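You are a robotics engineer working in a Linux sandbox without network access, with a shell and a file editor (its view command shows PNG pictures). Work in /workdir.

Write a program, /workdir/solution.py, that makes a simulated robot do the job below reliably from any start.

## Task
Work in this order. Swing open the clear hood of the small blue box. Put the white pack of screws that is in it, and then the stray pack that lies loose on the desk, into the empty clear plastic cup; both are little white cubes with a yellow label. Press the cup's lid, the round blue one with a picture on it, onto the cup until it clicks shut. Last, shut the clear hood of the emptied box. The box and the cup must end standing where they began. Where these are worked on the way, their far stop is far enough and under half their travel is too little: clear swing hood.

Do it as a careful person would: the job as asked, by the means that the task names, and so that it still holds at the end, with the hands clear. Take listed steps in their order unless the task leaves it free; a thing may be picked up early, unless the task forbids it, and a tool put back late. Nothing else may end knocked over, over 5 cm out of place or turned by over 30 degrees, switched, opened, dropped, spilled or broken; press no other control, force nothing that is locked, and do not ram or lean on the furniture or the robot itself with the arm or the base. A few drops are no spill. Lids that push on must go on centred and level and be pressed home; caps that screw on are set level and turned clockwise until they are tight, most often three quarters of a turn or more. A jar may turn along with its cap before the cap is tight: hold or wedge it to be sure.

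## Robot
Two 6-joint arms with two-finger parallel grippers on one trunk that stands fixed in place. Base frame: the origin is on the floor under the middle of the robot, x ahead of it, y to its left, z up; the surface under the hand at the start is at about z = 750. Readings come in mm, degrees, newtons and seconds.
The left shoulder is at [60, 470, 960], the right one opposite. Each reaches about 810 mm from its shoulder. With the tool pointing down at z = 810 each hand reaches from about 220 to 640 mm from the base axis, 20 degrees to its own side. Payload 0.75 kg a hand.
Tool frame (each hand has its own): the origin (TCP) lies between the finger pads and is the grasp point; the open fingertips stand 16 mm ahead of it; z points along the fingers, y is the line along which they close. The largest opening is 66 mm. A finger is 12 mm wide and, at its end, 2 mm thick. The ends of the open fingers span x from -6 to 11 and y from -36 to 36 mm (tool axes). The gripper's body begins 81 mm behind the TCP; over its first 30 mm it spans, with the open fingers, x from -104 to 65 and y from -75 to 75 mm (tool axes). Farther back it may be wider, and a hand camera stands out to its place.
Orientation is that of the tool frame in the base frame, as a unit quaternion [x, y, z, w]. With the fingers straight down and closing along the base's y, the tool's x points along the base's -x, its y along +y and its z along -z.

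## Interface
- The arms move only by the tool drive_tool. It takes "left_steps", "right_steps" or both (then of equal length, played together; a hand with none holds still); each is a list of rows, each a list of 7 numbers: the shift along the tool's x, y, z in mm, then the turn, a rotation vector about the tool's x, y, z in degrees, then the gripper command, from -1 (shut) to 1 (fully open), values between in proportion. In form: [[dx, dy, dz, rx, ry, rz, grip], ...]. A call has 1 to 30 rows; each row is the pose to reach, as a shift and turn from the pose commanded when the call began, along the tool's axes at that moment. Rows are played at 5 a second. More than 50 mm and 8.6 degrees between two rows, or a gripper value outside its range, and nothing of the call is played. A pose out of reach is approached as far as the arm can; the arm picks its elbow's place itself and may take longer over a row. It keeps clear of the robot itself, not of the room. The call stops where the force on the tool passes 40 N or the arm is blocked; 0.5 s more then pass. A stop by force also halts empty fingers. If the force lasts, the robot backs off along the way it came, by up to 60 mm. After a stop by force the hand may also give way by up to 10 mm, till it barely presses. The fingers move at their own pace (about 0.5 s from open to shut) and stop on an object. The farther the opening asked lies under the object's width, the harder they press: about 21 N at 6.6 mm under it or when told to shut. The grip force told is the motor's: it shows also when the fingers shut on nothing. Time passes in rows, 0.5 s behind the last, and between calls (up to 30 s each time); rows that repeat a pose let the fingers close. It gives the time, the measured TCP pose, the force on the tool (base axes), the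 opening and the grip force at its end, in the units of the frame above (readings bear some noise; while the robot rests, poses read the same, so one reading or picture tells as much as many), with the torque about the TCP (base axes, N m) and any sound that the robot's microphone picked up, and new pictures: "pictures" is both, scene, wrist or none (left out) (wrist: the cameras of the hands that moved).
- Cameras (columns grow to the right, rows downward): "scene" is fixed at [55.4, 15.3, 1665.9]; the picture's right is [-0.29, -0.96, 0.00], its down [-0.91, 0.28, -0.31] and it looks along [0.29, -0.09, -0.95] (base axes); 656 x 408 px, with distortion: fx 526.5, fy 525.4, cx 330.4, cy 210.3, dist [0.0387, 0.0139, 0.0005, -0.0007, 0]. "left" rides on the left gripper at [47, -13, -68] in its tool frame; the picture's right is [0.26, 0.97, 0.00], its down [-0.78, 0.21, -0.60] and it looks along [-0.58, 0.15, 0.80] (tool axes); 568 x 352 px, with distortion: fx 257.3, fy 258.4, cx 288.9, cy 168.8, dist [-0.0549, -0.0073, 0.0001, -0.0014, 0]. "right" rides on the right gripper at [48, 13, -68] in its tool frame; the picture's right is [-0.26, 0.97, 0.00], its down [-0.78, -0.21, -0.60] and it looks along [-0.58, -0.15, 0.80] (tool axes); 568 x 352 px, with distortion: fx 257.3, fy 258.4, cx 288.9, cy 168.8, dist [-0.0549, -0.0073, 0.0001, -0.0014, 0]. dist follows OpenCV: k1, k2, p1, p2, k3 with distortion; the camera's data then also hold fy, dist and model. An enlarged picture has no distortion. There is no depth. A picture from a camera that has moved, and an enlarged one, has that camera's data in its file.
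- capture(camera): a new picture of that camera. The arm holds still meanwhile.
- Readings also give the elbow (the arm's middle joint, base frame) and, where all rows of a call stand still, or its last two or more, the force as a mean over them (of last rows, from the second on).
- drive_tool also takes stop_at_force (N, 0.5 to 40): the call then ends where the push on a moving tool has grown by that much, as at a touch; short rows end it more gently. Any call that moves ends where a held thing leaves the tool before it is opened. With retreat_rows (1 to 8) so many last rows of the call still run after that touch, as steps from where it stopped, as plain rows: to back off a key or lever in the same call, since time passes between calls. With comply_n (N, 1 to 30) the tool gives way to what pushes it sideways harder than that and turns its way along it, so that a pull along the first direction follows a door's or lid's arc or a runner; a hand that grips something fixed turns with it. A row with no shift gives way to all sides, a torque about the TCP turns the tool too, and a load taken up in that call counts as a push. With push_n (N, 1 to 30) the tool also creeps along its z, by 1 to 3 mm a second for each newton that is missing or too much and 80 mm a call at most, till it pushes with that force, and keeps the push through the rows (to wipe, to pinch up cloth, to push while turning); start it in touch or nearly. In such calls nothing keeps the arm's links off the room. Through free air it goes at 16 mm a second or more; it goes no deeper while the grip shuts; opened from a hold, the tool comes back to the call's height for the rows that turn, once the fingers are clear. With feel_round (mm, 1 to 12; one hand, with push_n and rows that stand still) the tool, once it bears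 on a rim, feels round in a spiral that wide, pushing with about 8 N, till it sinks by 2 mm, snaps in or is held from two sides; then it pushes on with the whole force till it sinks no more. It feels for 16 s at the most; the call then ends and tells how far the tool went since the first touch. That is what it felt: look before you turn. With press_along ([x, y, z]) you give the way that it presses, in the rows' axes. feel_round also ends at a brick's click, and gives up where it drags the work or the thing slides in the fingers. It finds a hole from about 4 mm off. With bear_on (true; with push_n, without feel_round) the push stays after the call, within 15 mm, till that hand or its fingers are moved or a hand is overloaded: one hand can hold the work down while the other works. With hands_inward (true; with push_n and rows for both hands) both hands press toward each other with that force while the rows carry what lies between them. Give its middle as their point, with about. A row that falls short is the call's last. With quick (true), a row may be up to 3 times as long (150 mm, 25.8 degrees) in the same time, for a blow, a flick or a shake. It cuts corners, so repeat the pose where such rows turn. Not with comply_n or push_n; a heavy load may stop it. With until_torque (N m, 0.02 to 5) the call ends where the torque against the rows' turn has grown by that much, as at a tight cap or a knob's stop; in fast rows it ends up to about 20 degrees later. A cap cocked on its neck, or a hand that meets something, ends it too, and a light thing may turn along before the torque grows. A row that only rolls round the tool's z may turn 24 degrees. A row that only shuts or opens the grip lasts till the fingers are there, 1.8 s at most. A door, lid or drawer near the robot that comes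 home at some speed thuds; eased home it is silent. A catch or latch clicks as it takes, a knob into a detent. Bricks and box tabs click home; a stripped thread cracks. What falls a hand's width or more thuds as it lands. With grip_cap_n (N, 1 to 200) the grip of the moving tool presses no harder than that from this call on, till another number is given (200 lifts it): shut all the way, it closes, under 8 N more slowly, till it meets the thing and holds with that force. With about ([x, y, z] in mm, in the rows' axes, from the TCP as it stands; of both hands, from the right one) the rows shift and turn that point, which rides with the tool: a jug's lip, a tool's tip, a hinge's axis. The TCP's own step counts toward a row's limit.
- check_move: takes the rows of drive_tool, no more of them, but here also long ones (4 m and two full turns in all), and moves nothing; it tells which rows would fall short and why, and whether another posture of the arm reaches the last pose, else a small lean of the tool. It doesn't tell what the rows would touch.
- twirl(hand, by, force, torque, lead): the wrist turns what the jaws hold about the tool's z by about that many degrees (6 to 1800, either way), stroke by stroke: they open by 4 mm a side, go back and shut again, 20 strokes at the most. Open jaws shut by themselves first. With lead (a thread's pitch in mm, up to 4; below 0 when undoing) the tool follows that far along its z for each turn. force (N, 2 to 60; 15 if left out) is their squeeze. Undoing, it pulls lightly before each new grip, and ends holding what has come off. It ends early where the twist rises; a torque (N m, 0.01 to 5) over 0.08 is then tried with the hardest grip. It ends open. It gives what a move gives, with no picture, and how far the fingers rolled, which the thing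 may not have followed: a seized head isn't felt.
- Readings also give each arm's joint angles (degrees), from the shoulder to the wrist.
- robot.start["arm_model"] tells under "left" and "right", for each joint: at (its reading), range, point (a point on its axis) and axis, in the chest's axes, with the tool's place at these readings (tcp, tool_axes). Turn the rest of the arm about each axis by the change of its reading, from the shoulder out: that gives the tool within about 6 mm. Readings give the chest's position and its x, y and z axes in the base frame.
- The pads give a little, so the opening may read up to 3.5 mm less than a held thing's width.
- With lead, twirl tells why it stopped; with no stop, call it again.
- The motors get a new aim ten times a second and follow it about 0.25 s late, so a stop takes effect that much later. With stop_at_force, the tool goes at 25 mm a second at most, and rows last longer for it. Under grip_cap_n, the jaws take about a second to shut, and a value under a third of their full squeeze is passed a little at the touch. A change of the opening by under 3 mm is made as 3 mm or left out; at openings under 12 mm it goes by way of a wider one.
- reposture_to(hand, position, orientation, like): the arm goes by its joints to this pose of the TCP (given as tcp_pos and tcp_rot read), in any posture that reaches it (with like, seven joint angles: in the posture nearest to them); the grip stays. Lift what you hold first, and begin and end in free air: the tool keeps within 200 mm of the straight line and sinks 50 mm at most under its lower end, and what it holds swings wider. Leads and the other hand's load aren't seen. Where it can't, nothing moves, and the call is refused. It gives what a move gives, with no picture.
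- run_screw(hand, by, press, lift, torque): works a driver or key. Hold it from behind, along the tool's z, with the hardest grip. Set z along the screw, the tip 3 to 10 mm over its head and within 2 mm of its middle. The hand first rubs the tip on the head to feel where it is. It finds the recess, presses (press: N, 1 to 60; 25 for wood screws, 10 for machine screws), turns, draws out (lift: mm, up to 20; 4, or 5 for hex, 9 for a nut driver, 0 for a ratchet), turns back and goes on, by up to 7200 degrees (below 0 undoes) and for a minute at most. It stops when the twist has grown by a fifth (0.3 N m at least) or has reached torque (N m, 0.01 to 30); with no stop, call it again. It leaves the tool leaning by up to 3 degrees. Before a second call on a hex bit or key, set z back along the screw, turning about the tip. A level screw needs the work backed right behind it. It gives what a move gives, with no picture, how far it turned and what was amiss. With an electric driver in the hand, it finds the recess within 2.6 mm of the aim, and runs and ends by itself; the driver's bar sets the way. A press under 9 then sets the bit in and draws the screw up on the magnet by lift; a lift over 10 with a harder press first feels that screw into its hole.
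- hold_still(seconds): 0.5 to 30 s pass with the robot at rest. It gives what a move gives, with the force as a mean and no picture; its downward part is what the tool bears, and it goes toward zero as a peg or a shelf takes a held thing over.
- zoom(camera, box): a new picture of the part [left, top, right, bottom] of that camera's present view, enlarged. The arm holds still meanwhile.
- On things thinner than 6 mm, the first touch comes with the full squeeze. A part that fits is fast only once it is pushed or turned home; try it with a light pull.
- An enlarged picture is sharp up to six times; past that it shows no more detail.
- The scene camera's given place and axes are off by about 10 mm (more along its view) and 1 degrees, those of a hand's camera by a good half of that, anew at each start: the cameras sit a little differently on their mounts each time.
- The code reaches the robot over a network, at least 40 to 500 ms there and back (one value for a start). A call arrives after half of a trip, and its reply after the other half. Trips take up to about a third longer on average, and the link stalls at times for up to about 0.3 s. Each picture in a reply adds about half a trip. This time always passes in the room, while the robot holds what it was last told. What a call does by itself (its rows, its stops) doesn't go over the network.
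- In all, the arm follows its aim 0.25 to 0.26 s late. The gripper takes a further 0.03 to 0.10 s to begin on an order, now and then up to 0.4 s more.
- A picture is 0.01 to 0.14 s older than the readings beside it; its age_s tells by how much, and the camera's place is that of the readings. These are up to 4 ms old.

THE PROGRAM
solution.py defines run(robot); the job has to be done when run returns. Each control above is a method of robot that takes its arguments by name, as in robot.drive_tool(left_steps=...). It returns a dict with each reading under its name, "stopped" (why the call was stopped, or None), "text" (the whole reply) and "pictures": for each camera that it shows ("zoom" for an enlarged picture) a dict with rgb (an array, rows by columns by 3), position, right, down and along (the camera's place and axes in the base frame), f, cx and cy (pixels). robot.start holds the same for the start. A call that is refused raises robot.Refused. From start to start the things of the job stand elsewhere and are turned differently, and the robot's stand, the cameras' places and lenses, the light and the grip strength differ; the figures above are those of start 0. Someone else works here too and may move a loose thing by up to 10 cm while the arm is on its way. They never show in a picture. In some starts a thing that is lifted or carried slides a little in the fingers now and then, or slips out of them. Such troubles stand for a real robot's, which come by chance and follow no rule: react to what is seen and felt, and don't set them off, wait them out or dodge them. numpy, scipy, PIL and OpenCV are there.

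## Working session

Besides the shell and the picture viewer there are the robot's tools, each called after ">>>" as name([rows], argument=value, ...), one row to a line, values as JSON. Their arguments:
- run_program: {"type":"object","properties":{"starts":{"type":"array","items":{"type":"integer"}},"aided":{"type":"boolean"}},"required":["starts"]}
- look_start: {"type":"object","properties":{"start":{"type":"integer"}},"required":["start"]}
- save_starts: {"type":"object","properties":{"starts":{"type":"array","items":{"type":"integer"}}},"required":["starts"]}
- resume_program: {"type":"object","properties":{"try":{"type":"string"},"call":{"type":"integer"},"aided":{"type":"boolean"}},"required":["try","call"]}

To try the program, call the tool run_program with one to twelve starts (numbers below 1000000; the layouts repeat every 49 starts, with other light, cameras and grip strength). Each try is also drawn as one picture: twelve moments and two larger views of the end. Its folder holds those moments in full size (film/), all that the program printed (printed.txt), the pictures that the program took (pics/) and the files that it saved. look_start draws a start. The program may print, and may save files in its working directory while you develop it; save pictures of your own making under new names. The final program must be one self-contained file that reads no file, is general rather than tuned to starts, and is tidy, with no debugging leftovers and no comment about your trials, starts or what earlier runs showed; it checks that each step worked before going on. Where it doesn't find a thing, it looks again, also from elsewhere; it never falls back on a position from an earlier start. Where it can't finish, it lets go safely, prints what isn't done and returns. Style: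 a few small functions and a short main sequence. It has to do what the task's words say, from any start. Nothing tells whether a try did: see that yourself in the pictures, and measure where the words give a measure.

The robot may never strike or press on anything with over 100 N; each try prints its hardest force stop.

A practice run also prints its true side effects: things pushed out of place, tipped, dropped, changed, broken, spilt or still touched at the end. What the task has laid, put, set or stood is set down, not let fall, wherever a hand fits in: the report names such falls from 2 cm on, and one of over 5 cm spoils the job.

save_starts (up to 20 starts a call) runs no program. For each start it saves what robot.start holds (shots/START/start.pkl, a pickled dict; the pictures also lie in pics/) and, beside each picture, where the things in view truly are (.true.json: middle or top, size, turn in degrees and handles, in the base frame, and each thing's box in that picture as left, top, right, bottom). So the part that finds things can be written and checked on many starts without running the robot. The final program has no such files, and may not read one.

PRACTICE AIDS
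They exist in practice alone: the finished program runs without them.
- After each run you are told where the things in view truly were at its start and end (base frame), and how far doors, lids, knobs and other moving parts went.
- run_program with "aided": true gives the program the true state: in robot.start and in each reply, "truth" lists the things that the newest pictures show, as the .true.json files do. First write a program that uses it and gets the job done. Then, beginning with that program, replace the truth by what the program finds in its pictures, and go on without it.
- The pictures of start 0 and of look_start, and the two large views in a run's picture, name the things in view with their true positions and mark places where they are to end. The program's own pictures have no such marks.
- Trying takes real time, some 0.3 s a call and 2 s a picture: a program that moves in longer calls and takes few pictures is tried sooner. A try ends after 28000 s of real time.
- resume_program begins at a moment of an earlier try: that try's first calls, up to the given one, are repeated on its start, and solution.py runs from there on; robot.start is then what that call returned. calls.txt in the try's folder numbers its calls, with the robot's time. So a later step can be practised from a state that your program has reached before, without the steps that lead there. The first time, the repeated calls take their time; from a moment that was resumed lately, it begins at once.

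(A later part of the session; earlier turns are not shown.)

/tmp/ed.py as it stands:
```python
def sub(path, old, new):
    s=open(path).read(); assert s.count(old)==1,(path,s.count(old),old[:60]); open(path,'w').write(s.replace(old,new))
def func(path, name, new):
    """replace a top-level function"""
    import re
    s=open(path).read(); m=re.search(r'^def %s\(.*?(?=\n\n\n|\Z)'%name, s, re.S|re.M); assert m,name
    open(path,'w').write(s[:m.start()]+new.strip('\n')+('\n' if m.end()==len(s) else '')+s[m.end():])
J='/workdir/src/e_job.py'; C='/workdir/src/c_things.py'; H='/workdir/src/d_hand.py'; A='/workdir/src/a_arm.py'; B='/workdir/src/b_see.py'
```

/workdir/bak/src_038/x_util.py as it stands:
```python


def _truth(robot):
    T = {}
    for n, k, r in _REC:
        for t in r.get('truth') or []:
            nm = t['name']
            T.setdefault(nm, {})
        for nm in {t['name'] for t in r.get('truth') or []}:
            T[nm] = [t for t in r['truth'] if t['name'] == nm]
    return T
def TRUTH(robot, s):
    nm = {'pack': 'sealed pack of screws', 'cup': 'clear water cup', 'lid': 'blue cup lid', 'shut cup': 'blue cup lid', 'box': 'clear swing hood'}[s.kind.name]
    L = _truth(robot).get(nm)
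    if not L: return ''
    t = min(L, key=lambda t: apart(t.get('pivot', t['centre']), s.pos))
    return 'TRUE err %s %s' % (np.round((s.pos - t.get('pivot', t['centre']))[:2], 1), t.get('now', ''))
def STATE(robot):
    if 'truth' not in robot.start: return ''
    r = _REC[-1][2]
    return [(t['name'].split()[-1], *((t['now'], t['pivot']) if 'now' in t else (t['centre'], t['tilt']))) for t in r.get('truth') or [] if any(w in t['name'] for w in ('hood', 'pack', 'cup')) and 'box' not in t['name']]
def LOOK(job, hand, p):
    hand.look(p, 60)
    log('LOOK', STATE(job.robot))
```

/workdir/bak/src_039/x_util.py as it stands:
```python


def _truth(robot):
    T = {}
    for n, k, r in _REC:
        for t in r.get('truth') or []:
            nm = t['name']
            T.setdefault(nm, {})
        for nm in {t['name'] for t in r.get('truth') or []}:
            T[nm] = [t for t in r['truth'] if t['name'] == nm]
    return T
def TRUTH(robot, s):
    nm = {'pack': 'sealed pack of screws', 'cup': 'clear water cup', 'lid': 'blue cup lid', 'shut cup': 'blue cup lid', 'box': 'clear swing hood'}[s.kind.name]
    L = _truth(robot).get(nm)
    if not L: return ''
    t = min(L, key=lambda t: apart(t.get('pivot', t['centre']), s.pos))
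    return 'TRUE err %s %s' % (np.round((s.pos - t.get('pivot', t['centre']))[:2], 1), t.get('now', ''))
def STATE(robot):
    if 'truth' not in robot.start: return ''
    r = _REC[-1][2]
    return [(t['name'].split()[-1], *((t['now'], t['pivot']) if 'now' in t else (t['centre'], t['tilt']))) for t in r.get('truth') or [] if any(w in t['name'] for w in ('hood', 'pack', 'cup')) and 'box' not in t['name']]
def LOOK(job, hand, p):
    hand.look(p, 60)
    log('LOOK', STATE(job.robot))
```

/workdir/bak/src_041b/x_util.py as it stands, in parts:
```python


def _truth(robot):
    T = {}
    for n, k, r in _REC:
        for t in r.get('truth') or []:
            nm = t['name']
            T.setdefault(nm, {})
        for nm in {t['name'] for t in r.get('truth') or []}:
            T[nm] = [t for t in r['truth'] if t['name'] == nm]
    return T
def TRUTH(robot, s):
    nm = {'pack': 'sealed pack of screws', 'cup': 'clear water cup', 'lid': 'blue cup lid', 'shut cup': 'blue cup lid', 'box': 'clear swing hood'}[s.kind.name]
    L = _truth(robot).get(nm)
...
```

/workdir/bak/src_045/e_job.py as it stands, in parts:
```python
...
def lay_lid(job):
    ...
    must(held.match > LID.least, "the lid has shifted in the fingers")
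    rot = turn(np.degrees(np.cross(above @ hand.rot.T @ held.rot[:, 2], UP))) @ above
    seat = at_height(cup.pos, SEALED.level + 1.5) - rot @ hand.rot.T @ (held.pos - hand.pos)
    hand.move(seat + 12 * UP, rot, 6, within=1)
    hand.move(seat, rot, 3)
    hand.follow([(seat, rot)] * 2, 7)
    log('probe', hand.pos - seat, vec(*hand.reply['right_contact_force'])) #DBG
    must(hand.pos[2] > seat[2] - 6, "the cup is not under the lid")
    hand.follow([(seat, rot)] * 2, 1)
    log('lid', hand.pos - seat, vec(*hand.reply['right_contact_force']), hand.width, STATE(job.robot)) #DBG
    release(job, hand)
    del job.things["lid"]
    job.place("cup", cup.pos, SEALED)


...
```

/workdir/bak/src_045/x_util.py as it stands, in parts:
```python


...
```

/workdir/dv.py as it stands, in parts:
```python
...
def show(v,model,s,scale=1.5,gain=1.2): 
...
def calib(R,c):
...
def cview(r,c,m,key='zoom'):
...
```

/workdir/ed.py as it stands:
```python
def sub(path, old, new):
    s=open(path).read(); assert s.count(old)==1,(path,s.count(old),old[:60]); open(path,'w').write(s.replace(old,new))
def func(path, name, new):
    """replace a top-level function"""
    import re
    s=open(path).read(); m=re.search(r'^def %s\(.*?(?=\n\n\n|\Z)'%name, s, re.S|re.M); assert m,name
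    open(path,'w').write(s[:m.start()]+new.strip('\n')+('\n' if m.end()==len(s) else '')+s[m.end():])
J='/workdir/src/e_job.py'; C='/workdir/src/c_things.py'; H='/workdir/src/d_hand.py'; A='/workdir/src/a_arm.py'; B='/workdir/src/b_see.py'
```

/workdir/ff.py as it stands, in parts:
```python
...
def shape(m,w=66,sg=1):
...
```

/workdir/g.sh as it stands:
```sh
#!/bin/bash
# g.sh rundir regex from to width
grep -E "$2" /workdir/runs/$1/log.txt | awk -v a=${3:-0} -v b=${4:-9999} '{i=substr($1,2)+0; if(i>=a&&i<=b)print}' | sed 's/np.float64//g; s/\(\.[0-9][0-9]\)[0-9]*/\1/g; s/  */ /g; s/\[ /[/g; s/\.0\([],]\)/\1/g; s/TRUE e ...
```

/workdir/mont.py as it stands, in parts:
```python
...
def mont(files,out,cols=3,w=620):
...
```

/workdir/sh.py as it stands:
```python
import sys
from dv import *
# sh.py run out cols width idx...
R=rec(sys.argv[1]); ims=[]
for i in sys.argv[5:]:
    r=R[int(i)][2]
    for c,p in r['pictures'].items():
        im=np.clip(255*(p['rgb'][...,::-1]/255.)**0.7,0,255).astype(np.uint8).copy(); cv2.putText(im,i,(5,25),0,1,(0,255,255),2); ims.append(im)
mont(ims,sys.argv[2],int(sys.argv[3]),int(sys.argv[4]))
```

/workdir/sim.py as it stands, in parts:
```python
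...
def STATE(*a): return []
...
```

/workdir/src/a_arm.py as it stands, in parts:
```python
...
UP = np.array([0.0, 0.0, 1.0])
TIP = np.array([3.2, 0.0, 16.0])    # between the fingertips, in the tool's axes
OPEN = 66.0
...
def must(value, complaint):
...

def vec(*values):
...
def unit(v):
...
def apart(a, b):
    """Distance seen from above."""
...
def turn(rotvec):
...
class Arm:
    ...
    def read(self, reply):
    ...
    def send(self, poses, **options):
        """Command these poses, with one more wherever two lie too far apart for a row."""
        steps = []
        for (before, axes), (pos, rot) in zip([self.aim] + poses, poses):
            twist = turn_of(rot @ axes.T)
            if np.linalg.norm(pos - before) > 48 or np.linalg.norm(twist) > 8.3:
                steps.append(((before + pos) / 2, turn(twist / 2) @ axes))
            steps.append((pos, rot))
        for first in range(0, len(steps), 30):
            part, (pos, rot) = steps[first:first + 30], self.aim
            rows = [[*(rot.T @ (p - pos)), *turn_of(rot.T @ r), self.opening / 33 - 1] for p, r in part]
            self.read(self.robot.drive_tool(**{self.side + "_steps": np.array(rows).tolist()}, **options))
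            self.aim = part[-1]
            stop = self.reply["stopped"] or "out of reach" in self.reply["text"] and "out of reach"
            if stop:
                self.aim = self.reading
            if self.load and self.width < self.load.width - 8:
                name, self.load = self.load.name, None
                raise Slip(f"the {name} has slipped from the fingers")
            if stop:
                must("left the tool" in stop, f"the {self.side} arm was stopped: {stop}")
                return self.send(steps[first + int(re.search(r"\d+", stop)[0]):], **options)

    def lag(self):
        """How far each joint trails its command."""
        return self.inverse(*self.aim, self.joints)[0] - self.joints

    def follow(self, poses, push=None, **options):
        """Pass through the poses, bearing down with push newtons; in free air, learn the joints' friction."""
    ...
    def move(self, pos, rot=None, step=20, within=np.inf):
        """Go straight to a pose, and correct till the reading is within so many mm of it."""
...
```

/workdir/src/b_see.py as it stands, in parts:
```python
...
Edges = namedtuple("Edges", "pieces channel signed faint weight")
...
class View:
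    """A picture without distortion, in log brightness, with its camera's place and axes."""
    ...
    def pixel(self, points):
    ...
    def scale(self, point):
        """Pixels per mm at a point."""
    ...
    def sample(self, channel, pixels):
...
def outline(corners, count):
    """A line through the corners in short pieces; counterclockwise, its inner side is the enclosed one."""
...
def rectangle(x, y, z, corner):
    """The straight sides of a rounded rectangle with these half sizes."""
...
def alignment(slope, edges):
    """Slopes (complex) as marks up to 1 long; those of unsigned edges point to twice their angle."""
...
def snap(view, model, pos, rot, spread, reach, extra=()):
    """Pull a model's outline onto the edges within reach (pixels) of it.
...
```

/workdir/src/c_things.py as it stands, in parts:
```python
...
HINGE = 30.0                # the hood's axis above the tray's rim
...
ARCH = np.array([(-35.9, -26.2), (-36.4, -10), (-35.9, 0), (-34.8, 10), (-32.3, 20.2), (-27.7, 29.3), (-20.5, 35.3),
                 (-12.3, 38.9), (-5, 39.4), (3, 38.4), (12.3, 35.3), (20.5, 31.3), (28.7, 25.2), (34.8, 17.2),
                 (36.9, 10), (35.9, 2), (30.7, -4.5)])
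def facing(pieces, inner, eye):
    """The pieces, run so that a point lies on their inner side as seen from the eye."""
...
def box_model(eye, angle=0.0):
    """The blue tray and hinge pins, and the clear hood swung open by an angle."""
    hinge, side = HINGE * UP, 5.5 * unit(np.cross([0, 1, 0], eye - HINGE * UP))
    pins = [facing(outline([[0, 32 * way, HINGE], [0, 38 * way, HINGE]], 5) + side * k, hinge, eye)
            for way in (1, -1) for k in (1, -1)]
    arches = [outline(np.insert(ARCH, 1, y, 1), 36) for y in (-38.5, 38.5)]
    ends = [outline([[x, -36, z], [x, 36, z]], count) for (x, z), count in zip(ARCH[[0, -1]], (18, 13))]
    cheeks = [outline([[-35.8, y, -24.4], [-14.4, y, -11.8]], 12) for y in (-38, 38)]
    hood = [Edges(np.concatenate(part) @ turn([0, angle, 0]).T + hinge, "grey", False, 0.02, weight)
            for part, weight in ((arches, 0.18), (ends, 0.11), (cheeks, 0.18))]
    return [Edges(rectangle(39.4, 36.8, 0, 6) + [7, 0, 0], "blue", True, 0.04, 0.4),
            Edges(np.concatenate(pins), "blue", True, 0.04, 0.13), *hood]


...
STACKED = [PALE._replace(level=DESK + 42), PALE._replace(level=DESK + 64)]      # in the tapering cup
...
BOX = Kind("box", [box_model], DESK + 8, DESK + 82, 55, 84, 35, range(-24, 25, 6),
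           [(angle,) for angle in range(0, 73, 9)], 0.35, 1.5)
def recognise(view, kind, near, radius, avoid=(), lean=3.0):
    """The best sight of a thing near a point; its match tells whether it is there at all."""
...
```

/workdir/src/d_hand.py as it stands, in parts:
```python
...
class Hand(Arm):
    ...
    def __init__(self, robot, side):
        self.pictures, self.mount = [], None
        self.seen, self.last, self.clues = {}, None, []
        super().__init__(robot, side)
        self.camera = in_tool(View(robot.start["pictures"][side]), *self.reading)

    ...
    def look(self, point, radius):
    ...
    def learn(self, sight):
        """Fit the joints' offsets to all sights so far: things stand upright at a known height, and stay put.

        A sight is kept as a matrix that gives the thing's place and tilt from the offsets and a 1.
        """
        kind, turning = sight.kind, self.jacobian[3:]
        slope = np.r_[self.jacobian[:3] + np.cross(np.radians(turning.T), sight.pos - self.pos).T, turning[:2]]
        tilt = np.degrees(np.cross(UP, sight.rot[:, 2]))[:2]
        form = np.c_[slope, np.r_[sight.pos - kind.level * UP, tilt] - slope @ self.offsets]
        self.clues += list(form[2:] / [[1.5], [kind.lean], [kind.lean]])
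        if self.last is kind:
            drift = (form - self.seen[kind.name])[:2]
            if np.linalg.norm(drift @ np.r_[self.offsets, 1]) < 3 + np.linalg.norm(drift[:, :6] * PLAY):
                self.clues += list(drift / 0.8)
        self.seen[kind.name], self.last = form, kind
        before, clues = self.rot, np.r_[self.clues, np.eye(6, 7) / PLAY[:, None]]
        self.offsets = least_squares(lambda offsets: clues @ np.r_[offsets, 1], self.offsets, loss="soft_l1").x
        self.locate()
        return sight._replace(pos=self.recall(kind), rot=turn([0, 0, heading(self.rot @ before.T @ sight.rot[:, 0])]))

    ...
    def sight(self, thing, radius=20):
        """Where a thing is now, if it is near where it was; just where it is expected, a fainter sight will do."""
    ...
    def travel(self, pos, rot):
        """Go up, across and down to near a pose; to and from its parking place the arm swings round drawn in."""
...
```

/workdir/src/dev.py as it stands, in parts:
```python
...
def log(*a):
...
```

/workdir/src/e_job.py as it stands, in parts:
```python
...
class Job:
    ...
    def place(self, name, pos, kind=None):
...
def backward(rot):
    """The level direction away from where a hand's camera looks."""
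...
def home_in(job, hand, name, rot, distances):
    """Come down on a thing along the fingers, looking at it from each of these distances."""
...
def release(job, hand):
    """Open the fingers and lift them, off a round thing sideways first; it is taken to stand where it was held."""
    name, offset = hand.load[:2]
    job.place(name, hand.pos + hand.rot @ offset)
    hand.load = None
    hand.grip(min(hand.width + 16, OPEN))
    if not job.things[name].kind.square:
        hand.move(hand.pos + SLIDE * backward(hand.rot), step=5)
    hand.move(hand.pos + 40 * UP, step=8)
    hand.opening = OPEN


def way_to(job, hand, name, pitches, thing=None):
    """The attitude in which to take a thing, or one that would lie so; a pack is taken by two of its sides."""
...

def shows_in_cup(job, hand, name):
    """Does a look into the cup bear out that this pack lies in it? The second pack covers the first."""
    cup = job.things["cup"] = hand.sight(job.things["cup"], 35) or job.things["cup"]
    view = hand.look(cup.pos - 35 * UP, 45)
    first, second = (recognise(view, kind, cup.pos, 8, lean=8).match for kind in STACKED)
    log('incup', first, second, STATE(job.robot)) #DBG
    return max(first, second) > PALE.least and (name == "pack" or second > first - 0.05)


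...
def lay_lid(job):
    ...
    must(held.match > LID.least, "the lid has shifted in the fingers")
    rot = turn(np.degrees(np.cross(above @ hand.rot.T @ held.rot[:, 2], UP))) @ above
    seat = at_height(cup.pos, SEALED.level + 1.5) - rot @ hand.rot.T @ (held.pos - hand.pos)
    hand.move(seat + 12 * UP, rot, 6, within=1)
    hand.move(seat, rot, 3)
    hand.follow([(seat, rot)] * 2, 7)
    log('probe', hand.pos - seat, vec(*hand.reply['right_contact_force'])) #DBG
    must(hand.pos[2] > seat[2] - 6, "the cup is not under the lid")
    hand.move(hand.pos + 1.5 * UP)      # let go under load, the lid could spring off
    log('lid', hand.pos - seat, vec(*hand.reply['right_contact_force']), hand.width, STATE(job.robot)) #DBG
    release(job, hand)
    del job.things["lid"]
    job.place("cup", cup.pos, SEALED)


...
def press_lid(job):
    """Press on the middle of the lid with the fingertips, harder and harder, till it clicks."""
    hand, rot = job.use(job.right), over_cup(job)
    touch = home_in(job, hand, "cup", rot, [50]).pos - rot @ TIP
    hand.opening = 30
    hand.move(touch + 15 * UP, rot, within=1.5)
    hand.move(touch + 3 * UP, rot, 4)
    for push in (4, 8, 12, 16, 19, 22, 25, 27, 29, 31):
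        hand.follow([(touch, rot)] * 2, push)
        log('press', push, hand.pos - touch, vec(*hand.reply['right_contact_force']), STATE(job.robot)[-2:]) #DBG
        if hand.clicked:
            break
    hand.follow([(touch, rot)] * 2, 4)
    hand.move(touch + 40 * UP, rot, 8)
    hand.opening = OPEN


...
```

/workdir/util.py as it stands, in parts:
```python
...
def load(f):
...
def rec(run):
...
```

```bash
cd /workdir && cat util.py | head -40; python - <<'E'
exec(open('/workdir/ed.py').read())
sub(J,'''    hand.move(hand.pos + 1.5 * UP)      # let go under load, the lid could spring off
''','''    hand.follow([(seat, rot)] * 2, 1)
''')
sub(A,'''            stop = self.reply["stopped"] or "out of reach" in self.reply["text"] and "out of reach"
''','''            stop = self.hindrance()
''')
sub(A,'''    def lag(self):
''','''    def hindrance(self):
        """Why the last call fell short, if it did. A hand that presses too hard may be eased off without a word."""
        if self.reading[0][2] - self.aim[0][2] > max(20, 5 * self.reply[self.side + "_contact_force"][2]):
            return self.reply["stopped"] or "its push was taken off"
        return self.reply["stopped"] or "out of reach" in self.reply["text"] and "out of reach"

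    def lag(self):
''')
sub(H,'''        self.seen, self.last, self.clues = {}, None, []
''','''        self.seen, self.last, self.clues = {}, None, []
        self.tilt = 0.0     # of the thing that it saw last
''')
sub(H,'''        self.seen[kind.name], self.last = form, kind
''','''        self.seen[kind.name], self.last, self.tilt = form, kind, np.linalg.norm(tilt)
''')
sub(J,'''    touch = home_in(job, hand, "cup", rot, [50]).pos - rot @ TIP
''','''    touch = home_in(job, hand, "cup", rot, [50]).pos - rot @ TIP
    must(hand.tilt < 3.3 + job.troubles, "the lid lies askew")
''')
func(J,'shows_in_cup','''
def shows_in_cup(job, hand, name, rot):
    """Does a look into the cup, from above or else aslant, show this pack in it? The second one covers the first."""
    hand.opening = OPEN
    good = False #DBG
    for back in (0, 35):
        hand.travel(job.things["cup"].pos + 62 * UP + back * backward(rot), rot)
        cup = job.things["cup"] = hand.sight(job.things["cup"], 35) or job.things["cup"]
        view = hand.look(cup.pos - 35 * UP, 45)
        first, second = (recognise(view, kind, cup.pos, 8, lean=8).match for kind in STACKED)
        log('incup', name, back, first, second, STATE(job.robot)) #DBG
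        good |= max(first, second) > 0.56 and (name == "pack" or second > first - 0.05) #DBG
        if not back: continue #DBG
        return good #DBG
        if max(first, second) > 0.56 and (name == "pack" or second > first - 0.05):
            return True
    return False
''')
sub(J,'''    hand.opening = OPEN
    hand.travel(job.things["cup"].pos + 62 * UP + 35 * backward(rot), rot)
    must(shows_in_cup(job, hand, name), f"the {name} is not in the cup")
''','''    must(shows_in_cup(job, hand, name, rot), f"the {name} is not in the cup")
''')
E
./g.sh 052_start1154 'twist|STOP|SOUND|TROUBLE|touch|roll|eased|freed|sight box' 0 110 210
```

```text
import json,cv2,numpy as np
from scipy.spatial.transform import Rotation as Rot
def load(f):
    f=f.replace('.png','')
    p=json.load(open(f+'.json'))
    for k in ('position','right','down','along','dist'):
        if k in p: p[k]=np.array(p[k],float)
    p['rgb']=cv2.imread(f+'.png')[:,:,::-1].copy()
    return p
def moved(p,x):
    q=dict(p); R=Rot.from_rotvec(x[3:6],degrees=True).as_matrix()
    q['position']=p['position']+x[:3]
    for k in ('right','down','along'): q[k]=R@p[k]
    return q
import pickle,glob
def rec(run):
    d=sorted(glob.glob(f'/workdir/runs/{run}*'),key=len)[0]
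    R=pickle.load(open(d+'/rec.pkl','rb'))
    last={}
    for n,k,r in R:
        for a in r:
            if a.startswith(('left_','right_')): last[a]=r[a]
        r.update(last)
        for p in r['pictures'].values(): p['rgb']=cv2.imdecode(p['rgb'],1)
    return R
def pose(r,s):
    return np.array(r[s+'_tcp_pos']),Rot.from_quat(r[s+'_tcp_rot']).as_matrix()
np.set_printoptions(precision=2,suppress=True,linewidth=200)
[19] left sight box [467.4 95.4 753.2] [1.9 4. 1.1] [0.9] 0.64
[22] left sight box [479. 86.1 756.7] [0.8 1.9 1.5] [2.2] 0.63
[59] left sight box [485.2 76.8 758.9] [-0.8 1. 1. ] [2.8] 0.61
[62] left sight box [485.2 76.9 757.4] [-0.3 0.7 0.4] [2.5] 0.62
[65] touch 24.0 [-0.6 0.4 -0.6] 59.8 [1.5 -1.1 12. ]
[67] twist 24.0 14.0 [-0.7 0.5 -0.5] 59.5 [6.4 -9.6 18.5] [('hood', -0, [470, 75, 788])]
[68] twist 20.8 16.5 [-1. 0.7 0.9] 58.1 [-8.7 9.4 16.6] [('hood', 0.1, [471, 75, 788])]
[69] STOPPED stopped in row 2 (left hand): the force on the tool passed its limit at 40 N (the readings are from after the stop); the commanded pose is now the measured one
[70] eased 64.0 [('hood', 5.8, [468, 76, 788])]
[71] freed 66.1 [('hood', 5.7, [468, 76, 788])]
[74] left sight box [477.6 79. 758.1] [-0.4 3.2 0.5] [4.] 0.66
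[77] touch 24.0 [-0.4 1.1 -1.5] 60.9 [5.5 -8.7 14.3]
[79] twist 24.0 18.0 [-3. 0.5 -1.4] 60.9 [-13.2 12.1 20.7] [('hood', 13.9, [467, 76, 788])]
[80] twist 20.8 20.5 [-2. 0.7 -1.6] 61.2 [-10.2 11. 18.8] [('hood', 17.1, [467, 75, 788])]
[81] twist 17.6 23.0 [-1.9 0.8 -1.8] 61.2 [-11.6 11.6 20.6] [('hood', 20.3, [467, 75, 788])]
[82] twist 14.4 25.5 [-1.8 1.1 -1.9] 61.2 [-12.5 11.3 21.5] [('hood', 23.6, [467, 75, 788])]
[83] twist 11.2 26.0 [-1.7 1.3 -2.2] 61.2 [-12.4 13.2 22.4] [('hood', 26.5, [467, 75, 788])]
[84] twist 8.0 26.0 [-1.5 1.4 -2.4] 61.2 [-12.7 14. 23. ] [('hood', 29.8, [467, 76, 788])]
[85] eased 61.2 [('hood', 29.9, [467, 76, 788])]
[86] freed 66.1 [('hood', 29.8, [467, 76, 788])]
[91] left sight box [479.8 77.8 757. ] [-0.7 5.3 0.1] [26.5] 0.63
[94] roll 51 [-3.7 -1.1 -2.1] [-12.6 13.6 5.3] [('hood', 72, [460, 77, 788])]
[100] left sight box [475. 79.1 757. ] [-0.5 -0.2 -0.1] [73.5] 0.58
[103] roll 14.47 [-1.6 -1.4 0. ] [-12.5 12.4 5.1] [('hood', 72, [463, 75, 788])]
[109] left sight box [478.1 78.5 758.6] [-2. 0.8 -1.4] [38.4] 0.51
```

```bash
cd /workdir && ./g.sh 052_start1154 'twist|STOP|SOUND|TROUBLE|touch|roll|eased|freed|sight box' 109 175 210; python sh.py runs/052_start1154 v/a.png 3 440 91 100 109 2>&1 | tail -1
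```

```text
[109] left sight box [478.1 78.5 758.6] [-2. 0.8 -1.4] [38.4] 0.51
[112] roll 49.55 [-3.1 -3.5 8.8] [-12.4 12.4 10.7] [('hood', 72, [487, 69, 788])]
[118] left sight box [509.3 75.1 759.1] [-2.1 -0.3 -1.8] [34.2] 0.5
[121] roll 51 [-2. -4. 9.4] [-15.6 14.4 7.8] [('hood', 72, [519, 66, 788])]
[127] left sight box [542.3 71.5 758.4] [0.1 -0.1 -1.4] [71.7] 0.54
[130] roll 16.32 [-2. -1.8 0.4] [-16.7 14.4 4.6] [('hood', 72, [532, 66, 788])]
[136] left sight box [548.6 70.6 758.1] [0.4 0.1 -0.9] [72.3] 0.53
[140] left sight box [547.4 67.6 758. ] [-0.6 -0.8 -1.4] [70.8] 0.56
[142] left sight box [545.1 71. 757.4] [-2.2 -0.3 -1. ] [72.7] 0.57
IndexError: list index out of range
```

```bash
cd /workdir && cat sh.py; cat dv.py | head -50
```

```text
import sys
from dv import *
# sh.py run out cols width idx...
R=rec(sys.argv[1]); ims=[]
for i in sys.argv[5:]:
    r=R[int(i)][2]
    for c,p in r['pictures'].items():
        im=np.clip(255*(p['rgb'][...,::-1]/255.)**0.7,0,255).astype(np.uint8).copy(); cv2.putText(im,i,(5,25),0,1,(0,255,255),2); ims.append(im)
mont(ims,sys.argv[2],int(sys.argv[3]),int(sys.argv[4]))
import sys,os,copy,time
from util import *
from mont import mont
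def log(*a): pass
for f in ('a_arm','b_see','c_things'):
    if os.path.exists(f'/workdir/src/{f}.py'): exec(open(f'/workdir/src/{f}.py').read())
def tr(r,name): return [t for t in r['truth'] if t['name']==name]
def draw(pic,v,feats,scale=1.5,gain=1.4):
    im=np.clip((np.exp(v.light[...,::-1])-12)*gain,0,255).astype(np.uint8)
    im=cv2.resize(im,None,fx=scale,fy=scale,interpolation=cv2.INTER_CUBIC)
    for f in feats:
        P=f[1] if isinstance(f,tuple) else f
        for p in v.pixel(P.reshape(-1,2,3)).mean(1):
            if np.isfinite(p).all() and abs(p).max()<5000: cv2.circle(im,(int(round((p[0]+.5)*scale-.5)),int(round((p[1]+.5)*scale-.5))),1,(0,0,255),-1)
    return im
def show(v,model,s,scale=1.5,gain=1.2): 
    return draw(0,v,[e.pieces@s.rot.T+s.pos for e in model((v.place-s.pos)@s.rot,*s.extra)],scale,gain)
def toolview(r,c):
    v=View(r['pictures'][c]);t,R=pose(r,c); v.place=R.T@(v.place-t); v.axes=v.axes@R; return v
def calib(R,c):
    P=[r for n,k,r in R if c in r['pictures'] and r[c+'_width']>65]
    pic=dict(P[0]['pictures'][c]); pic['rgb']=np.mean([r['pictures'][c]['rgb'] for r in P],0).astype(np.float32)
    t,o=pose(P[0],c); v=View(pic).moved(-o.T@t,o.T)
    S=[snap(v,finger_model,vec(x,y,z),np.eye(3),[6,6,6,.4,.4,.4],12) for x in (-8,0,8) for y in (-8,0,8) for z in (-7,7)]
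    return max(S,key=lambda s:s.match)
def cview(r,c,m,key='zoom'):
    t,o=pose(r,c)
    return View(r['pictures'][key]).moved(-o.T@t,o.T).moved(-m.rot.T@m.pos,m.rot.T).moved(t,o)
```

```bash
cd /workdir && python sh.py 052_start1154 v/a.png 3 440 100 109 118 2>&1 | tail -1
```

```text
(no output)
```

View /workdir/v/a.png

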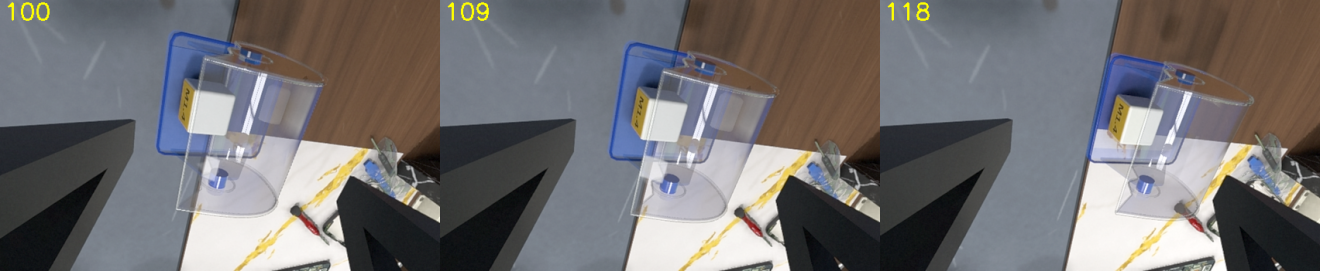

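```bash
cd /workdir && cat > t32.py <<'E'
# collect box views (side views) with truth angle from aided runs
from dv import *
import re
def num(s): return np.array(re.findall(r'-?\d+\.?\d*',s),float)
data=[]
for d in sorted(glob.glob('runs/0[345]*')):
    try: L=open(d+'/log.txt').read().split('\n')
    except Exception: continue
    ls=[l for l in L if 'left sight box' in l]
    if not ls: continue
    R=pickle.load(open(d+'/rec.pkl','rb'))
    last=None
    for l in ls:
        n=num(l); i=int(n[0]); r=R[i][2]
        T=[t for t in r.get('truth') or [] if 'hood' in t['name']]
        if not T or 'zoom' not in r['pictures']: continue
        data.append((d[5:],i,n[1:],T[0],r['pictures']['zoom']))
pickle.dump(data,open('v/t32.pkl','wb'))
print(len(data), data[0][3])
E
timeout 560 python t32.py; grep -n "def STATE" -A8 src/x_util.py
```

```text
1187 {'name': 'clear swing hood', 'centre': [468.0, 25.0, 803.0], 'handles': [[437.0, 25.0, 768.0]], 'moves': 'turns', 'axis': [0.0, 1.0, 0.0], 'pivot': [472.0, 25.0, 788.0], 'now': -0.0, 'shut_open': [0.0, 72.0]}
18:def STATE(robot):
19-    if 'truth' not in robot.start: return ''
20-    r = _REC[-1][2]
21-    return [(t['name'].split()[-1], *((t['now'], t['pivot']) if 'now' in t else (t['centre'], t['tilt']))) for t in r.get('truth') or [] if any(w in t['name'] for w in ('hood', 'pack', 'cup')) and 'box' not in t['name']]
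22-def LOOK(job, hand, p):
23-    hand.look(p, 60)
24-    log('LOOK', STATE(job.robot))
```

```bash
cd /workdir && python - <<'E'
import pickle,numpy as np
D=pickle.load(open('v/t32.pkl','rb'))
e=np.array([d[2][6]-d[3]['now'] for d in D]); t=np.array([d[3]['now'] for d in D])
print(np.percentile(e,[0,.5,2,16,50,84,98,99.5,100]).round(1))
for d,x in zip(D,e):
    if abs(x)>7: print(d[0],d[1],'true',d[3]['now'],'seen',d[2][6],'match',d[2][7], 'tilt',d[2][3:5])
E
```

```text
[-37.8 -13.1  -3.4  -1.2   0.8   1.8   2.9   5.9  59.9]
030_start1 150 true 13.6 seen -7.5 match 0.36 tilt [-1.5 -0.5]
030_start1 153 true 12.9 seen 28.2 match 0.36 tilt [-1.4 -0.7]
030_start1 168 true 12.7 seen -3.6 match 0.34 tilt [-1.8 -0.2]
030_start1 219 true 13.0 seen -6.4 match 0.34 tilt [-1.6  0.3]
030_start1 262 true 13.3 seen 73.2 match 0.34 tilt [-1.8  0.1]
030_start14 52 true 26.8 seen 14.1 match 0.15 tilt [ 0.4 -2.1]
031_start15 73 true 15.4 seen 2.5 match 0.56 tilt [ 1.5 -1.6]
038_start11 19 true -0.0 seen 41.6 match 0.28 tilt [5.1 3.4]
038_start11 35 true -0.0 seen 46.5 match 0.31 tilt [-4.7  2.3]
038_start11 51 true -0.0 seen 41.8 match 0.32 tilt [-3.1  1.6]
042_start579 309 true 36.2 seen 48.2 match 0.47 tilt [-1.1 -1.4]
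052_start1153 346 true 28.2 seen 7.9 match 0.47 tilt [0.2 2.7]
052_start1154 109 true 72.0 seen 38.4 match 0.51 tilt [-2.   0.8]
052_start1154 118 true 72.0 seen 34.2 match 0.5 tilt [-2.1 -0.3]
```

```bash
cd /workdir && cat > t33.py <<'E'
from dv import *
D=pickle.load(open('v/t32.pkl','rb'))
ims=[]
for d in D:
    if (d[0],d[1]) in [('052_start1154',109),('052_start1154',118),('052_start1154',100),('052_start1153',346),('042_start579',309)]:
        p=dict(d[4]); p['rgb']=cv2.imdecode(p['rgb'],1); v=View(p)
        s=recognise(v,BOX,vec(*d[3]['pivot']),45)
        reach=np.clip(2.5*v.scale(s.pos),3,14)
        fits=[snap(v,box_model,s.pos,s.rot,[5,5,1.5,3,3,6,12],reach,e) for e in BOX.extras]
        print(d[0],d[1],d[3]['now'],s.extra,round(s.match,2),[(int(f.extra[0]),round(float(f.match),2)) for f in fits])
        if d[1] in (109,346): 
            ims.append(show(v,box_model,s,1.2)); 
            f=min(fits,key=lambda f:abs(f.extra[0]-d[3]['now'])); ims.append(show(v,box_model,f,1.2))
mont(ims,'v/a.png',2,640)
E
python t33.py
```

```text
042_start579 309 36.2 [31.75] 0.48 [(5, 0.45), (13, 0.45), (13, 0.45), (31, 0.48), (32, 0.47), (34, 0.47), (53, 0.37), (68, 0.41), (69, 0.41)]
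052_start1153 346 28.2 [4.5] 0.5 [(4, 0.51), (4, 0.51), (11, 0.49), (25, 0.48), (27, 0.48), (37, 0.46), (54, 0.42), (63, 0.45), (71, 0.35)]
052_start1154 100 72.0 [72.03] 0.49 [(-9, 0.41), (9, 0.36), (28, 0.44), (28, 0.44), (38, 0.46), (45, 0.48), (55, 0.45), (64, 0.42), (72, 0.48)]
052_start1154 109 72.0 [-9.34] 0.5 [(-8, 0.49), (8, 0.43), (11, 0.44), (28, 0.46), (38, 0.49), (38, 0.44), (55, 0.45), (68, 0.49), (72, 0.54)]
052_start1154 118 72.0 [26.35] 0.45 [(-4, 0.42), (18, 0.38), (26, 0.42), (26, 0.42), (34, 0.42), (46, 0.37), (59, 0.36), (68, 0.36), (71, 0.4)]
```

View /workdir/v/a.png

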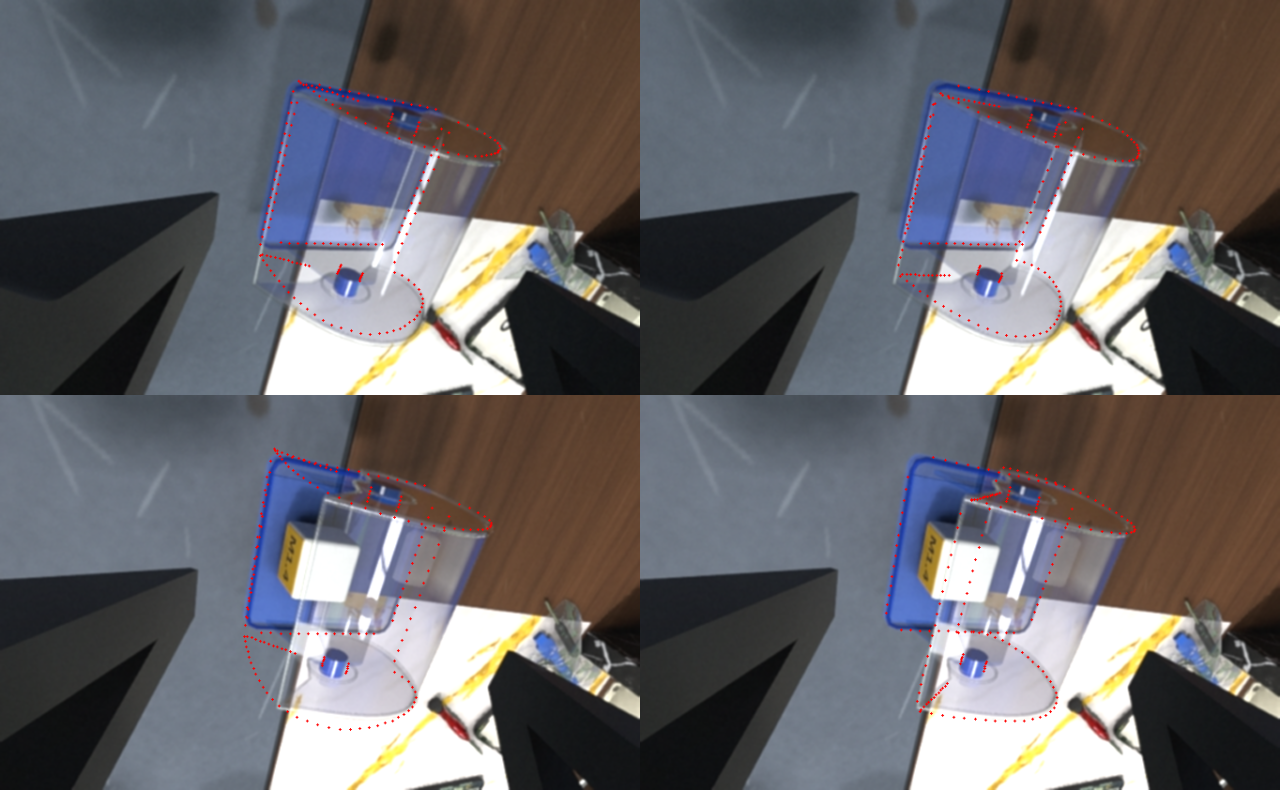

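```bash
cd /workdir && cat > t34.py <<'E'
from dv import *
import re
from multiprocessing import Pool
def num(s): return np.array(re.findall(r'-?\d+\.?\d*',s),float)
def one(d):
    L=open(d+'/log.txt').read().split('\n')
    ids=[int(num(l)[0]) for l in L if 'left sight box' in l]
    if not ids: return []
    R=rec(d[5:]); m=calib(R,'left'); out=[]
    for i in ids:
        r=R[i][2]; T=[t for t in r.get('truth') or [] if 'hood' in t['name']]
        if not T: continue
        v=cview(r,'left',m); t=T[0]
        if v.axes[2][1]>-0.3 or np.linalg.norm(v.place-t['pivot'])>215: continue
        s=recognise(v,BOX._replace(extras=[(t['now'],)]),vec(*t['pivot']),40)
        reach=np.clip(2.5*v.scale(s.pos),3,14)
        fits=[snap(v,box_model,s.pos,s.rot,[5,5,1.5,3,3,6,12],reach,e) for e in BOX.extras]
        out.append((d[5:],i,t['now'],[(f.extra[0],f.match) for f in fits]))
    return out
ds=[d for d in sorted(glob.glob('runs/04[012]*')+glob.glob('runs/052*')) if os.path.exists(d+'/log.txt')]
with Pool(2) as p: O=sum(p.map(one,ds,1),[])
pickle.dump(O,open('v/t34.pkl','wb'))
M=[]
for n,i,t,f in O:
    good=[m for a,m in f if abs(a-t)<6]; bad=[(m,a) for a,m in f if abs(a-t)>12]
    if good and bad: M.append((max(good)-max(bad)[0],t,max(bad)[1],n,i))
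M.sort(); print(len(M),np.percentile([m[0] for m in M],[1,5,25,50,75]))
for m in M[:14]: print('%.3f %.0f %.0f %s %d'%m)
E
OMP_NUM_THREADS=1 timeout 570 python t34.py
```

```text
305 [-0.02  0.01  0.05  0.09  0.12]
-0.037 72 38 040_start514 100
-0.031 63 -8 040_start514 91
-0.029 72 26 052_start1154 127
-0.023 28 5 052_start1153 346
-0.020 15 47 052_start1151 76
-0.018 28 49 041_start502 250
-0.017 72 38 042_start557 75
-0.011 72 53 042_start585 102
-0.011 72 39 052_start1154 109
-0.004 72 -8 041_start494 70
-0.002 72 38 052_start1154 428
-0.002 72 -9 052_start1151 258
-0.000 72 39 052_start1154 136
0.003 72 -8 040_start514 385
```

```bash
cd /workdir && cat > t35.py <<'E'
from dv import *
import re
from multiprocessing import Pool
def num(s): return np.array(re.findall(r'-?\d+\.?\d*',s),float)
def parts(angle):
    P={}
    for nm,y in (('far',-38.5),('near',38.5)):
        a=outline(np.insert(ARCH,1,y,1),60)
        for k in range(6): P[nm+'arch%d'%k]=a[10*k:10*k+10]
        P[nm+'cheek']=outline([[-35.8,y*38/38.5,-24.4],[-14.4,y*38/38.5,-11.8]],12)
    for nm,(x,z) in zip(('lip','back'),ARCH[[0,-1]]): P[nm]=outline([[x,-36,z],[x,36,z]],18)
    return {k:p@turn([0,angle,0]).T+HINGE*UP for k,p in P.items()}
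def score(v,pieces,f,faint,ch='grey',signed=False):
    e=Edges(pieces,ch,signed,faint,1)
    ends=v.pixel(pieces@f.rot.T+f.pos); mid,al=ends.mean(1),unit(ends[:,1]-ends[:,0]+1e-9); n=al[:,::-1]*[1,-1]
    st=np.linspace(-2,2,25)*1.2; at=mid[:,None]+st[:,None]*n[:,None]
    ac,le=(v.sample(ch,at+d[:,None])-v.sample(ch,at-d[:,None]) for d in (n,al))
    near=np.exp(-.5*(st/1.2)**2)
    return np.mean(alignment(ac+1j*le,e).real@near)/near.sum()
def one(d):
    L=open(d+'/log.txt').read().split('\n')
    ids=[int(num(l)[0]) for l in L if 'left sight box' in l]
    if not ids: return []
    R=rec(d[5:]); m=calib(R,'left'); out=[]
    for i in ids:
        r=R[i][2]; T=[t for t in r.get('truth') or [] if 'hood' in t['name']]
        if not T: continue
        v=cview(r,'left',m); t=T[0]
        if v.axes[2][1]>-0.3 or np.linalg.norm(v.place-t['pivot'])>215: continue
        s=recognise(v,BOX._replace(extras=[(t['now'],)]),vec(*t['pivot']),40)
        reach=np.clip(2.5*v.scale(s.pos),3,14)
        fits=[snap(v,box_model,s.pos,s.rot,[5,5,1.5,3,3,6,12],reach,e) for e in BOX.extras]
        F=[]
        for f in fits:
            sh=box_model((v.place-f.pos)@f.rot,*f.extra)
            F.append((f.extra[0],f.match,[score(v,e.pieces,f,e.faint,e.channel,e.signed) for e in sh[:2]],
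                      [[score(v,p,f,fa) for p in parts(f.extra[0]).values()] for fa in (.02,.06)]))
        out.append((d[5:],i,t['now'],F))
    return out
if __name__=='__main__':
    ds=[d for d in sorted(glob.glob('runs/039*')+glob.glob('runs/04[012]*')+glob.glob('runs/052*')) if os.path.exists(d+'/log.txt')]
    with Pool(2) as p: O=sum(p.map(one,ds,1),[])
    pickle.dump((list(parts(0)),O),open('v/t35.pkl','wb'))
E
OMP_NUM_THREADS=1 timeout 575 python t35.py; cat > t36.py <<'E'
import pickle,numpy as np
from scipy.optimize import minimize
np.set_printoptions(precision=2,suppress=True,linewidth=200)
names,O=pickle.load(open('v/t35.pkl','rb'))
for fa in (0,1):
    G=[];B=[];M=[]
    for n,i,t,F in O:
        g=[f for f in F if abs(f[0]-t)<6]; b=[f for f in F if abs(f[0]-t)>12]
        if not g or not b: continue
        g=max(g,key=lambda f:f[1]); G.append(np.r_[g[2],g[3][fa]]); B.append(np.array([np.r_[f[2],f[3][fa]] for f in b])); M.append(g[1]-max(f[1] for f in b))
    G=np.array(G); 
    if fa==0: print('now',np.percentile(M,[1,5,25,50])/np.median(M))
    Bb=np.array([b[np.argmax(b.sum(1))] for b in B])
    for k,nm in enumerate(['tray','pins']+names): print('%s %.2f/%.2f'%(nm,G[:,k].mean(),Bb[:,k].mean()),end='; ')
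    def marg(w): return np.array([g@w-(b@w).max() for g,b in zip(G,B)])
    w=minimize(lambda w:np.mean(np.logaddexp(0,-marg(w)*30))+0.05*w@w,np.ones(G.shape[1])/18,bounds=[(0,1)]*G.shape[1]).x
    m=marg(w); print('\n',w/w.sum(),np.percentile(m,[1,5,25,50])/np.median(m),(m<0).sum(),len(m))
E
python t36.py
```

```text
now [-0.24  0.11  0.58  1.  ]
tray 0.64/0.65; pins 0.58/0.58; fararch0 0.47/0.06; fararch1 0.42/0.50; fararch2 0.69/0.57; fararch3 0.74/0.58; fararch4 0.54/0.33; fararch5 0.44/0.45; farcheek 0.34/-0.09; neararch0 0.57/0.52; neararch1 0.60/0.71; neararch2 0.59/0.48; neararch3 0.47/0.30; neararch4 0.35/0.26; neararch5 0.58/0.43; nearcheek 0.60/0.39; lip 0.73/0.53; back 0.37/0.04; 
 [0.02 0.   0.04 0.   0.02 0.05 0.1  0.05 0.25 0.05 0.06 0.   0.   0.05 0.08 0.01 0.13 0.09] [0.19 0.46 0.81 1.  ] 0 368
tray 0.64/0.64; pins 0.58/0.58; fararch0 0.31/0.03; fararch1 0.29/0.35; fararch2 0.54/0.43; fararch3 0.58/0.45; fararch4 0.40/0.23; fararch5 0.31/0.36; farcheek 0.23/-0.06; neararch0 0.46/0.44; neararch1 0.48/0.62; neararch2 0.51/0.38; neararch3 0.39/0.22; neararch4 0.28/0.20; neararch5 0.48/0.36; nearcheek 0.50/0.30; lip 0.61/0.46; back 0.27/0.02; 
 [0.02 0.   0.04 0.   0.04 0.06 0.08 0.01 0.26 0.03 0.03 0.02 0.02 0.06 0.09 0.02 0.13 0.09] [0.11 0.44 0.81 1.  ] 0 368
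```

```bash
cd /workdir && cat > t37.py <<'E'
from dv import *
import re
from multiprocessing import Pool
def num(s): return np.array(re.findall(r'-?\d+\.?\d*',s),float)
def new_model(eye, angle=0.0):
    hinge, side = HINGE * UP, 5.5 * unit(np.cross([0, 1, 0], eye - HINGE * UP))
    pins = [facing(outline([[0, 32 * way, HINGE], [0, 38 * way, HINGE]], 5) + side * k, hinge, eye)
            for way in (1, -1) for k in (1, -1)]
    arches = [outline(np.insert(ARCH, 1, y, 1), 36) for y in (-38.5, 38.5)]
    ends = [outline([[x, -36, z], [x, 36, z]], count) for (x, z), count in zip(ARCH[[0, -1]], (18, 13))]
    cheek = [outline([[-35.8, -38, -24.4], [-14.4, -38, -11.8]], 12)]
    hood = [Edges(np.concatenate(part) @ turn([0, angle, 0]).T + hinge, "grey", False, 0.02, weight)
            for part, weight in ((arches, 0.2), (ends, 0.16), (cheek, 0.16))]
    return [Edges(rectangle(39.4, 36.8, 0, 6) + [7, 0, 0], "blue", True, 0.04, 0.37),
            Edges(np.concatenate(pins), "blue", True, 0.04, 0.11), *hood]
def one(d):
    L=open(d+'/log.txt').read().split('\n')
    ids=[int(num(l)[0]) for l in L if 'left sight box' in l]
    if not ids: return []
    R=rec(d[5:]); m=calib(R,'left'); out=[]
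    for i in ids:
        r=R[i][2]; T=[t for t in r.get('truth') or [] if 'hood' in t['name']]
        if not T: continue
        v=cview(r,'left',m); t=T[0]
        kind='front' if v.axes[2][1]>-0.3 else 'far' if np.linalg.norm(v.place-t['pivot'])>215 else 'near'
        S=[recognise(v,BOX._replace(models=[mo]),vec(*t['pivot']),40) for mo in (box_model,new_model)]
        out.append((d[5:],i,kind,t['now'],[(s.extra[0]-t['now'],s.match,apart(s.pos,S[0].pos)) for s in S]))
    return out
if __name__=='__main__':
    ds=[d for d in sorted(glob.glob('runs/04[012]*')+glob.glob('runs/052*')+glob.glob('runs/03[38]*')) if os.path.exists(d+'/log.txt')]
    with Pool(2) as p: O=sum(p.map(one,ds,1),[])
    pickle.dump(O,open('v/t37.pkl','wb'))
    for kind in ('near','far','front'):
        A=np.array([o[4] for o in O if o[2]==kind])
        for k in (0,1): print(kind,k,len(A),'bad',(abs(A[:,k,0])>8).sum(),'err',np.percentile(A[:,k,0],[2,16,50,84,98]),'match',np.percentile(A[:,k,1],[0,2,16,50]),'shift',np.percentile(A[:,k,2],[50,98]))
E
OMP_NUM_THREADS=1 timeout 1500 python t37.py
```

```text
Still running in the background as job /tmp/bash_jobs.1000/2c3b5c114700 (pid 8540).
```

```bash
cat /tmp/bash_jobs.1000/2c3b5c114700/stdout; tail -3 /tmp/bash_jobs.1000/2c3b5c114700/stderr
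```

```text
near 0 413 bad 17 err [-33.47  -1.99   0.77   1.9    3.2 ] match [0.29 0.43 0.53 0.58] shift [0. 0.]
near 1 413 bad 5 err [-4.74 -2.09  0.68  1.81  2.93] match [0.28 0.41 0.51 0.56] shift [0.25 1.69]
far 0 182 bad 2 err [-4.24 -2.29  0.52  1.96  2.98] match [0.4  0.47 0.54 0.58] shift [0. 0.]
far 1 182 bad 1 err [-4.36 -2.39  0.58  2.39  3.17] match [0.39 0.44 0.53 0.57] shift [0.23 1.55]
front 0 84 bad 3 err [-14.13  -2.42  -0.94  -0.04   1.7 ] match [0.2  0.29 0.44 0.59] shift [0. 0.]
front 1 84 bad 10 err [-54.57  -3.31  -0.01   0.85   2.85] match [0.22 0.25 0.42 0.53] shift [ 0.54 20.12]
```

```bash
cd /workdir && cp src/c_things.py bak/c_things_052.py && python - <<'E'
exec(open('/workdir/ed.py').read())
sub(C,'''    cheeks = [outline([[-35.8, y, -24.4], [-14.4, y, -11.8]], 12) for y in (-38, 38)]
''','''    cheeks = [outline([[-35.8, y, -24.4], [-14.4, y, -11.8]], 12) for y in (-38, 38) if y < 0 or eye[1] < 45]
''')
sub(C,'((arches, 0.18), (ends, 0.11), (cheeks, 0.18))','((arches, 0.2), (ends, 0.16), (cheeks, 0.16))')
sub(C,'"blue", True, 0.04, 0.4),\n            Edges(np.concatenate(pins), "blue", True, 0.04, 0.13)','"blue", True, 0.04, 0.37),\n            Edges(np.concatenate(pins), "blue", True, 0.04, 0.11)')
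sub(C,'''and the clear hood swung open by an angle."""''','''and the clear hood swung open by an angle; from the left, its far cheek tells most."""''')
E
cat > t38.py <<'E'
from dv import *
import re
from multiprocessing import Pool
G=dict(globals()); exec(open('bak/c_things_052.py').read(),G); old=G['box_model']
def num(s): return np.array(re.findall(r'-?\d+\.?\d*',s),float)
def one(d):
    L=open(d+'/log.txt').read().split('\n')
    ids=[int(num(l)[0]) for l in L if 'left sight box' in l]
    if not ids: return []
    R=rec(d[5:]); m=calib(R,'left'); out=[]
    for i in ids:
        r=R[i][2]; T=[t for t in r.get('truth') or [] if 'hood' in t['name']]
        if not T: continue
        v=cview(r,'left',m); t=T[0]
        kind='front' if v.axes[2][1]>-0.3 else 'far' if np.linalg.norm(v.place-t['pivot'])>215 else 'near'
        if kind!='front': out.append((d,i,'eye',v.place[1]-t['pivot'][1])); continue
        S=[recognise(v,BOX._replace(models=[mo]),vec(*t['pivot']),40) for mo in (old,box_model)]
        out.append((d[5:],i,kind,t['now'],[(s.extra[0]-t['now'],s.match,apart(s.pos,S[0].pos)) for s in S]))
    for i in range(2,10):
        r=R[i][2]; T=[t for t in r.get('truth') or [] if 'hood' in t['name']]
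        if R[i][0]!='zoom' or not T or i not in (3,5): continue
        v=View(r['pictures']['zoom']); t=T[0]
        px=v.pixel(vec(*t['pivot']))
        if (px<70).any() or (px>v.size-70).any(): continue
        S=[recognise(v,BOX._replace(models=[mo]),vec(*t['pivot']),100,lean=.7) for mo in (old,box_model)]
        out.append((d[5:],i,'scene',t['now'],[(s.extra[0]-t['now'],s.match,apart(s.pos,S[0].pos)) for s in S]))
    return out
if __name__=='__main__':
    ds=[d for d in sorted(glob.glob('runs/04[012]*')+glob.glob('runs/052*')) if os.path.exists(d+'/log.txt')]
    with Pool(2) as p: O=sum(p.map(one,ds,1),[])
    print('eye',np.percentile([o[3] for o in O if o[2]=='eye'],[0,2,16,50,100]))
    for kind in ('scene','front'):
        A=np.array([o[4] for o in O if o[2]==kind])
        for k in (0,1): print(kind,k,len(A),'bad',(abs(A[:,k,0])>8).sum(),'err',np.percentile(A[:,k,0],[2,16,50,84,98]),'match',np.percentile(A[:,k,1],[0,2,16,50]),'shift',np.percentile(A[:,k,2],[50,98]))
E
OMP_NUM_THREADS=1 timeout 570 python t38.py
```

```text
eye [ 42.38  48.78  58.59  70.31 169.4 ]Traceback (most recent call last):
  File "/workdir/t38.py", line 34, in <module>
    for k in (0,1): print(kind,k,len(A),'bad',(abs(A[:,k,0])>8).sum(),'err',np.percentile(A[:,k,0],[2,16,50,84,98]),'match',np.percentile(A[:,k,1],[0,2,16,50]),'shift',np.percentile(A[:,k,2],[50,98]))
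                                                   ~^^^^^^^
IndexError: too many indices for array: array is 1-dimensional, but 3 were indexed
```

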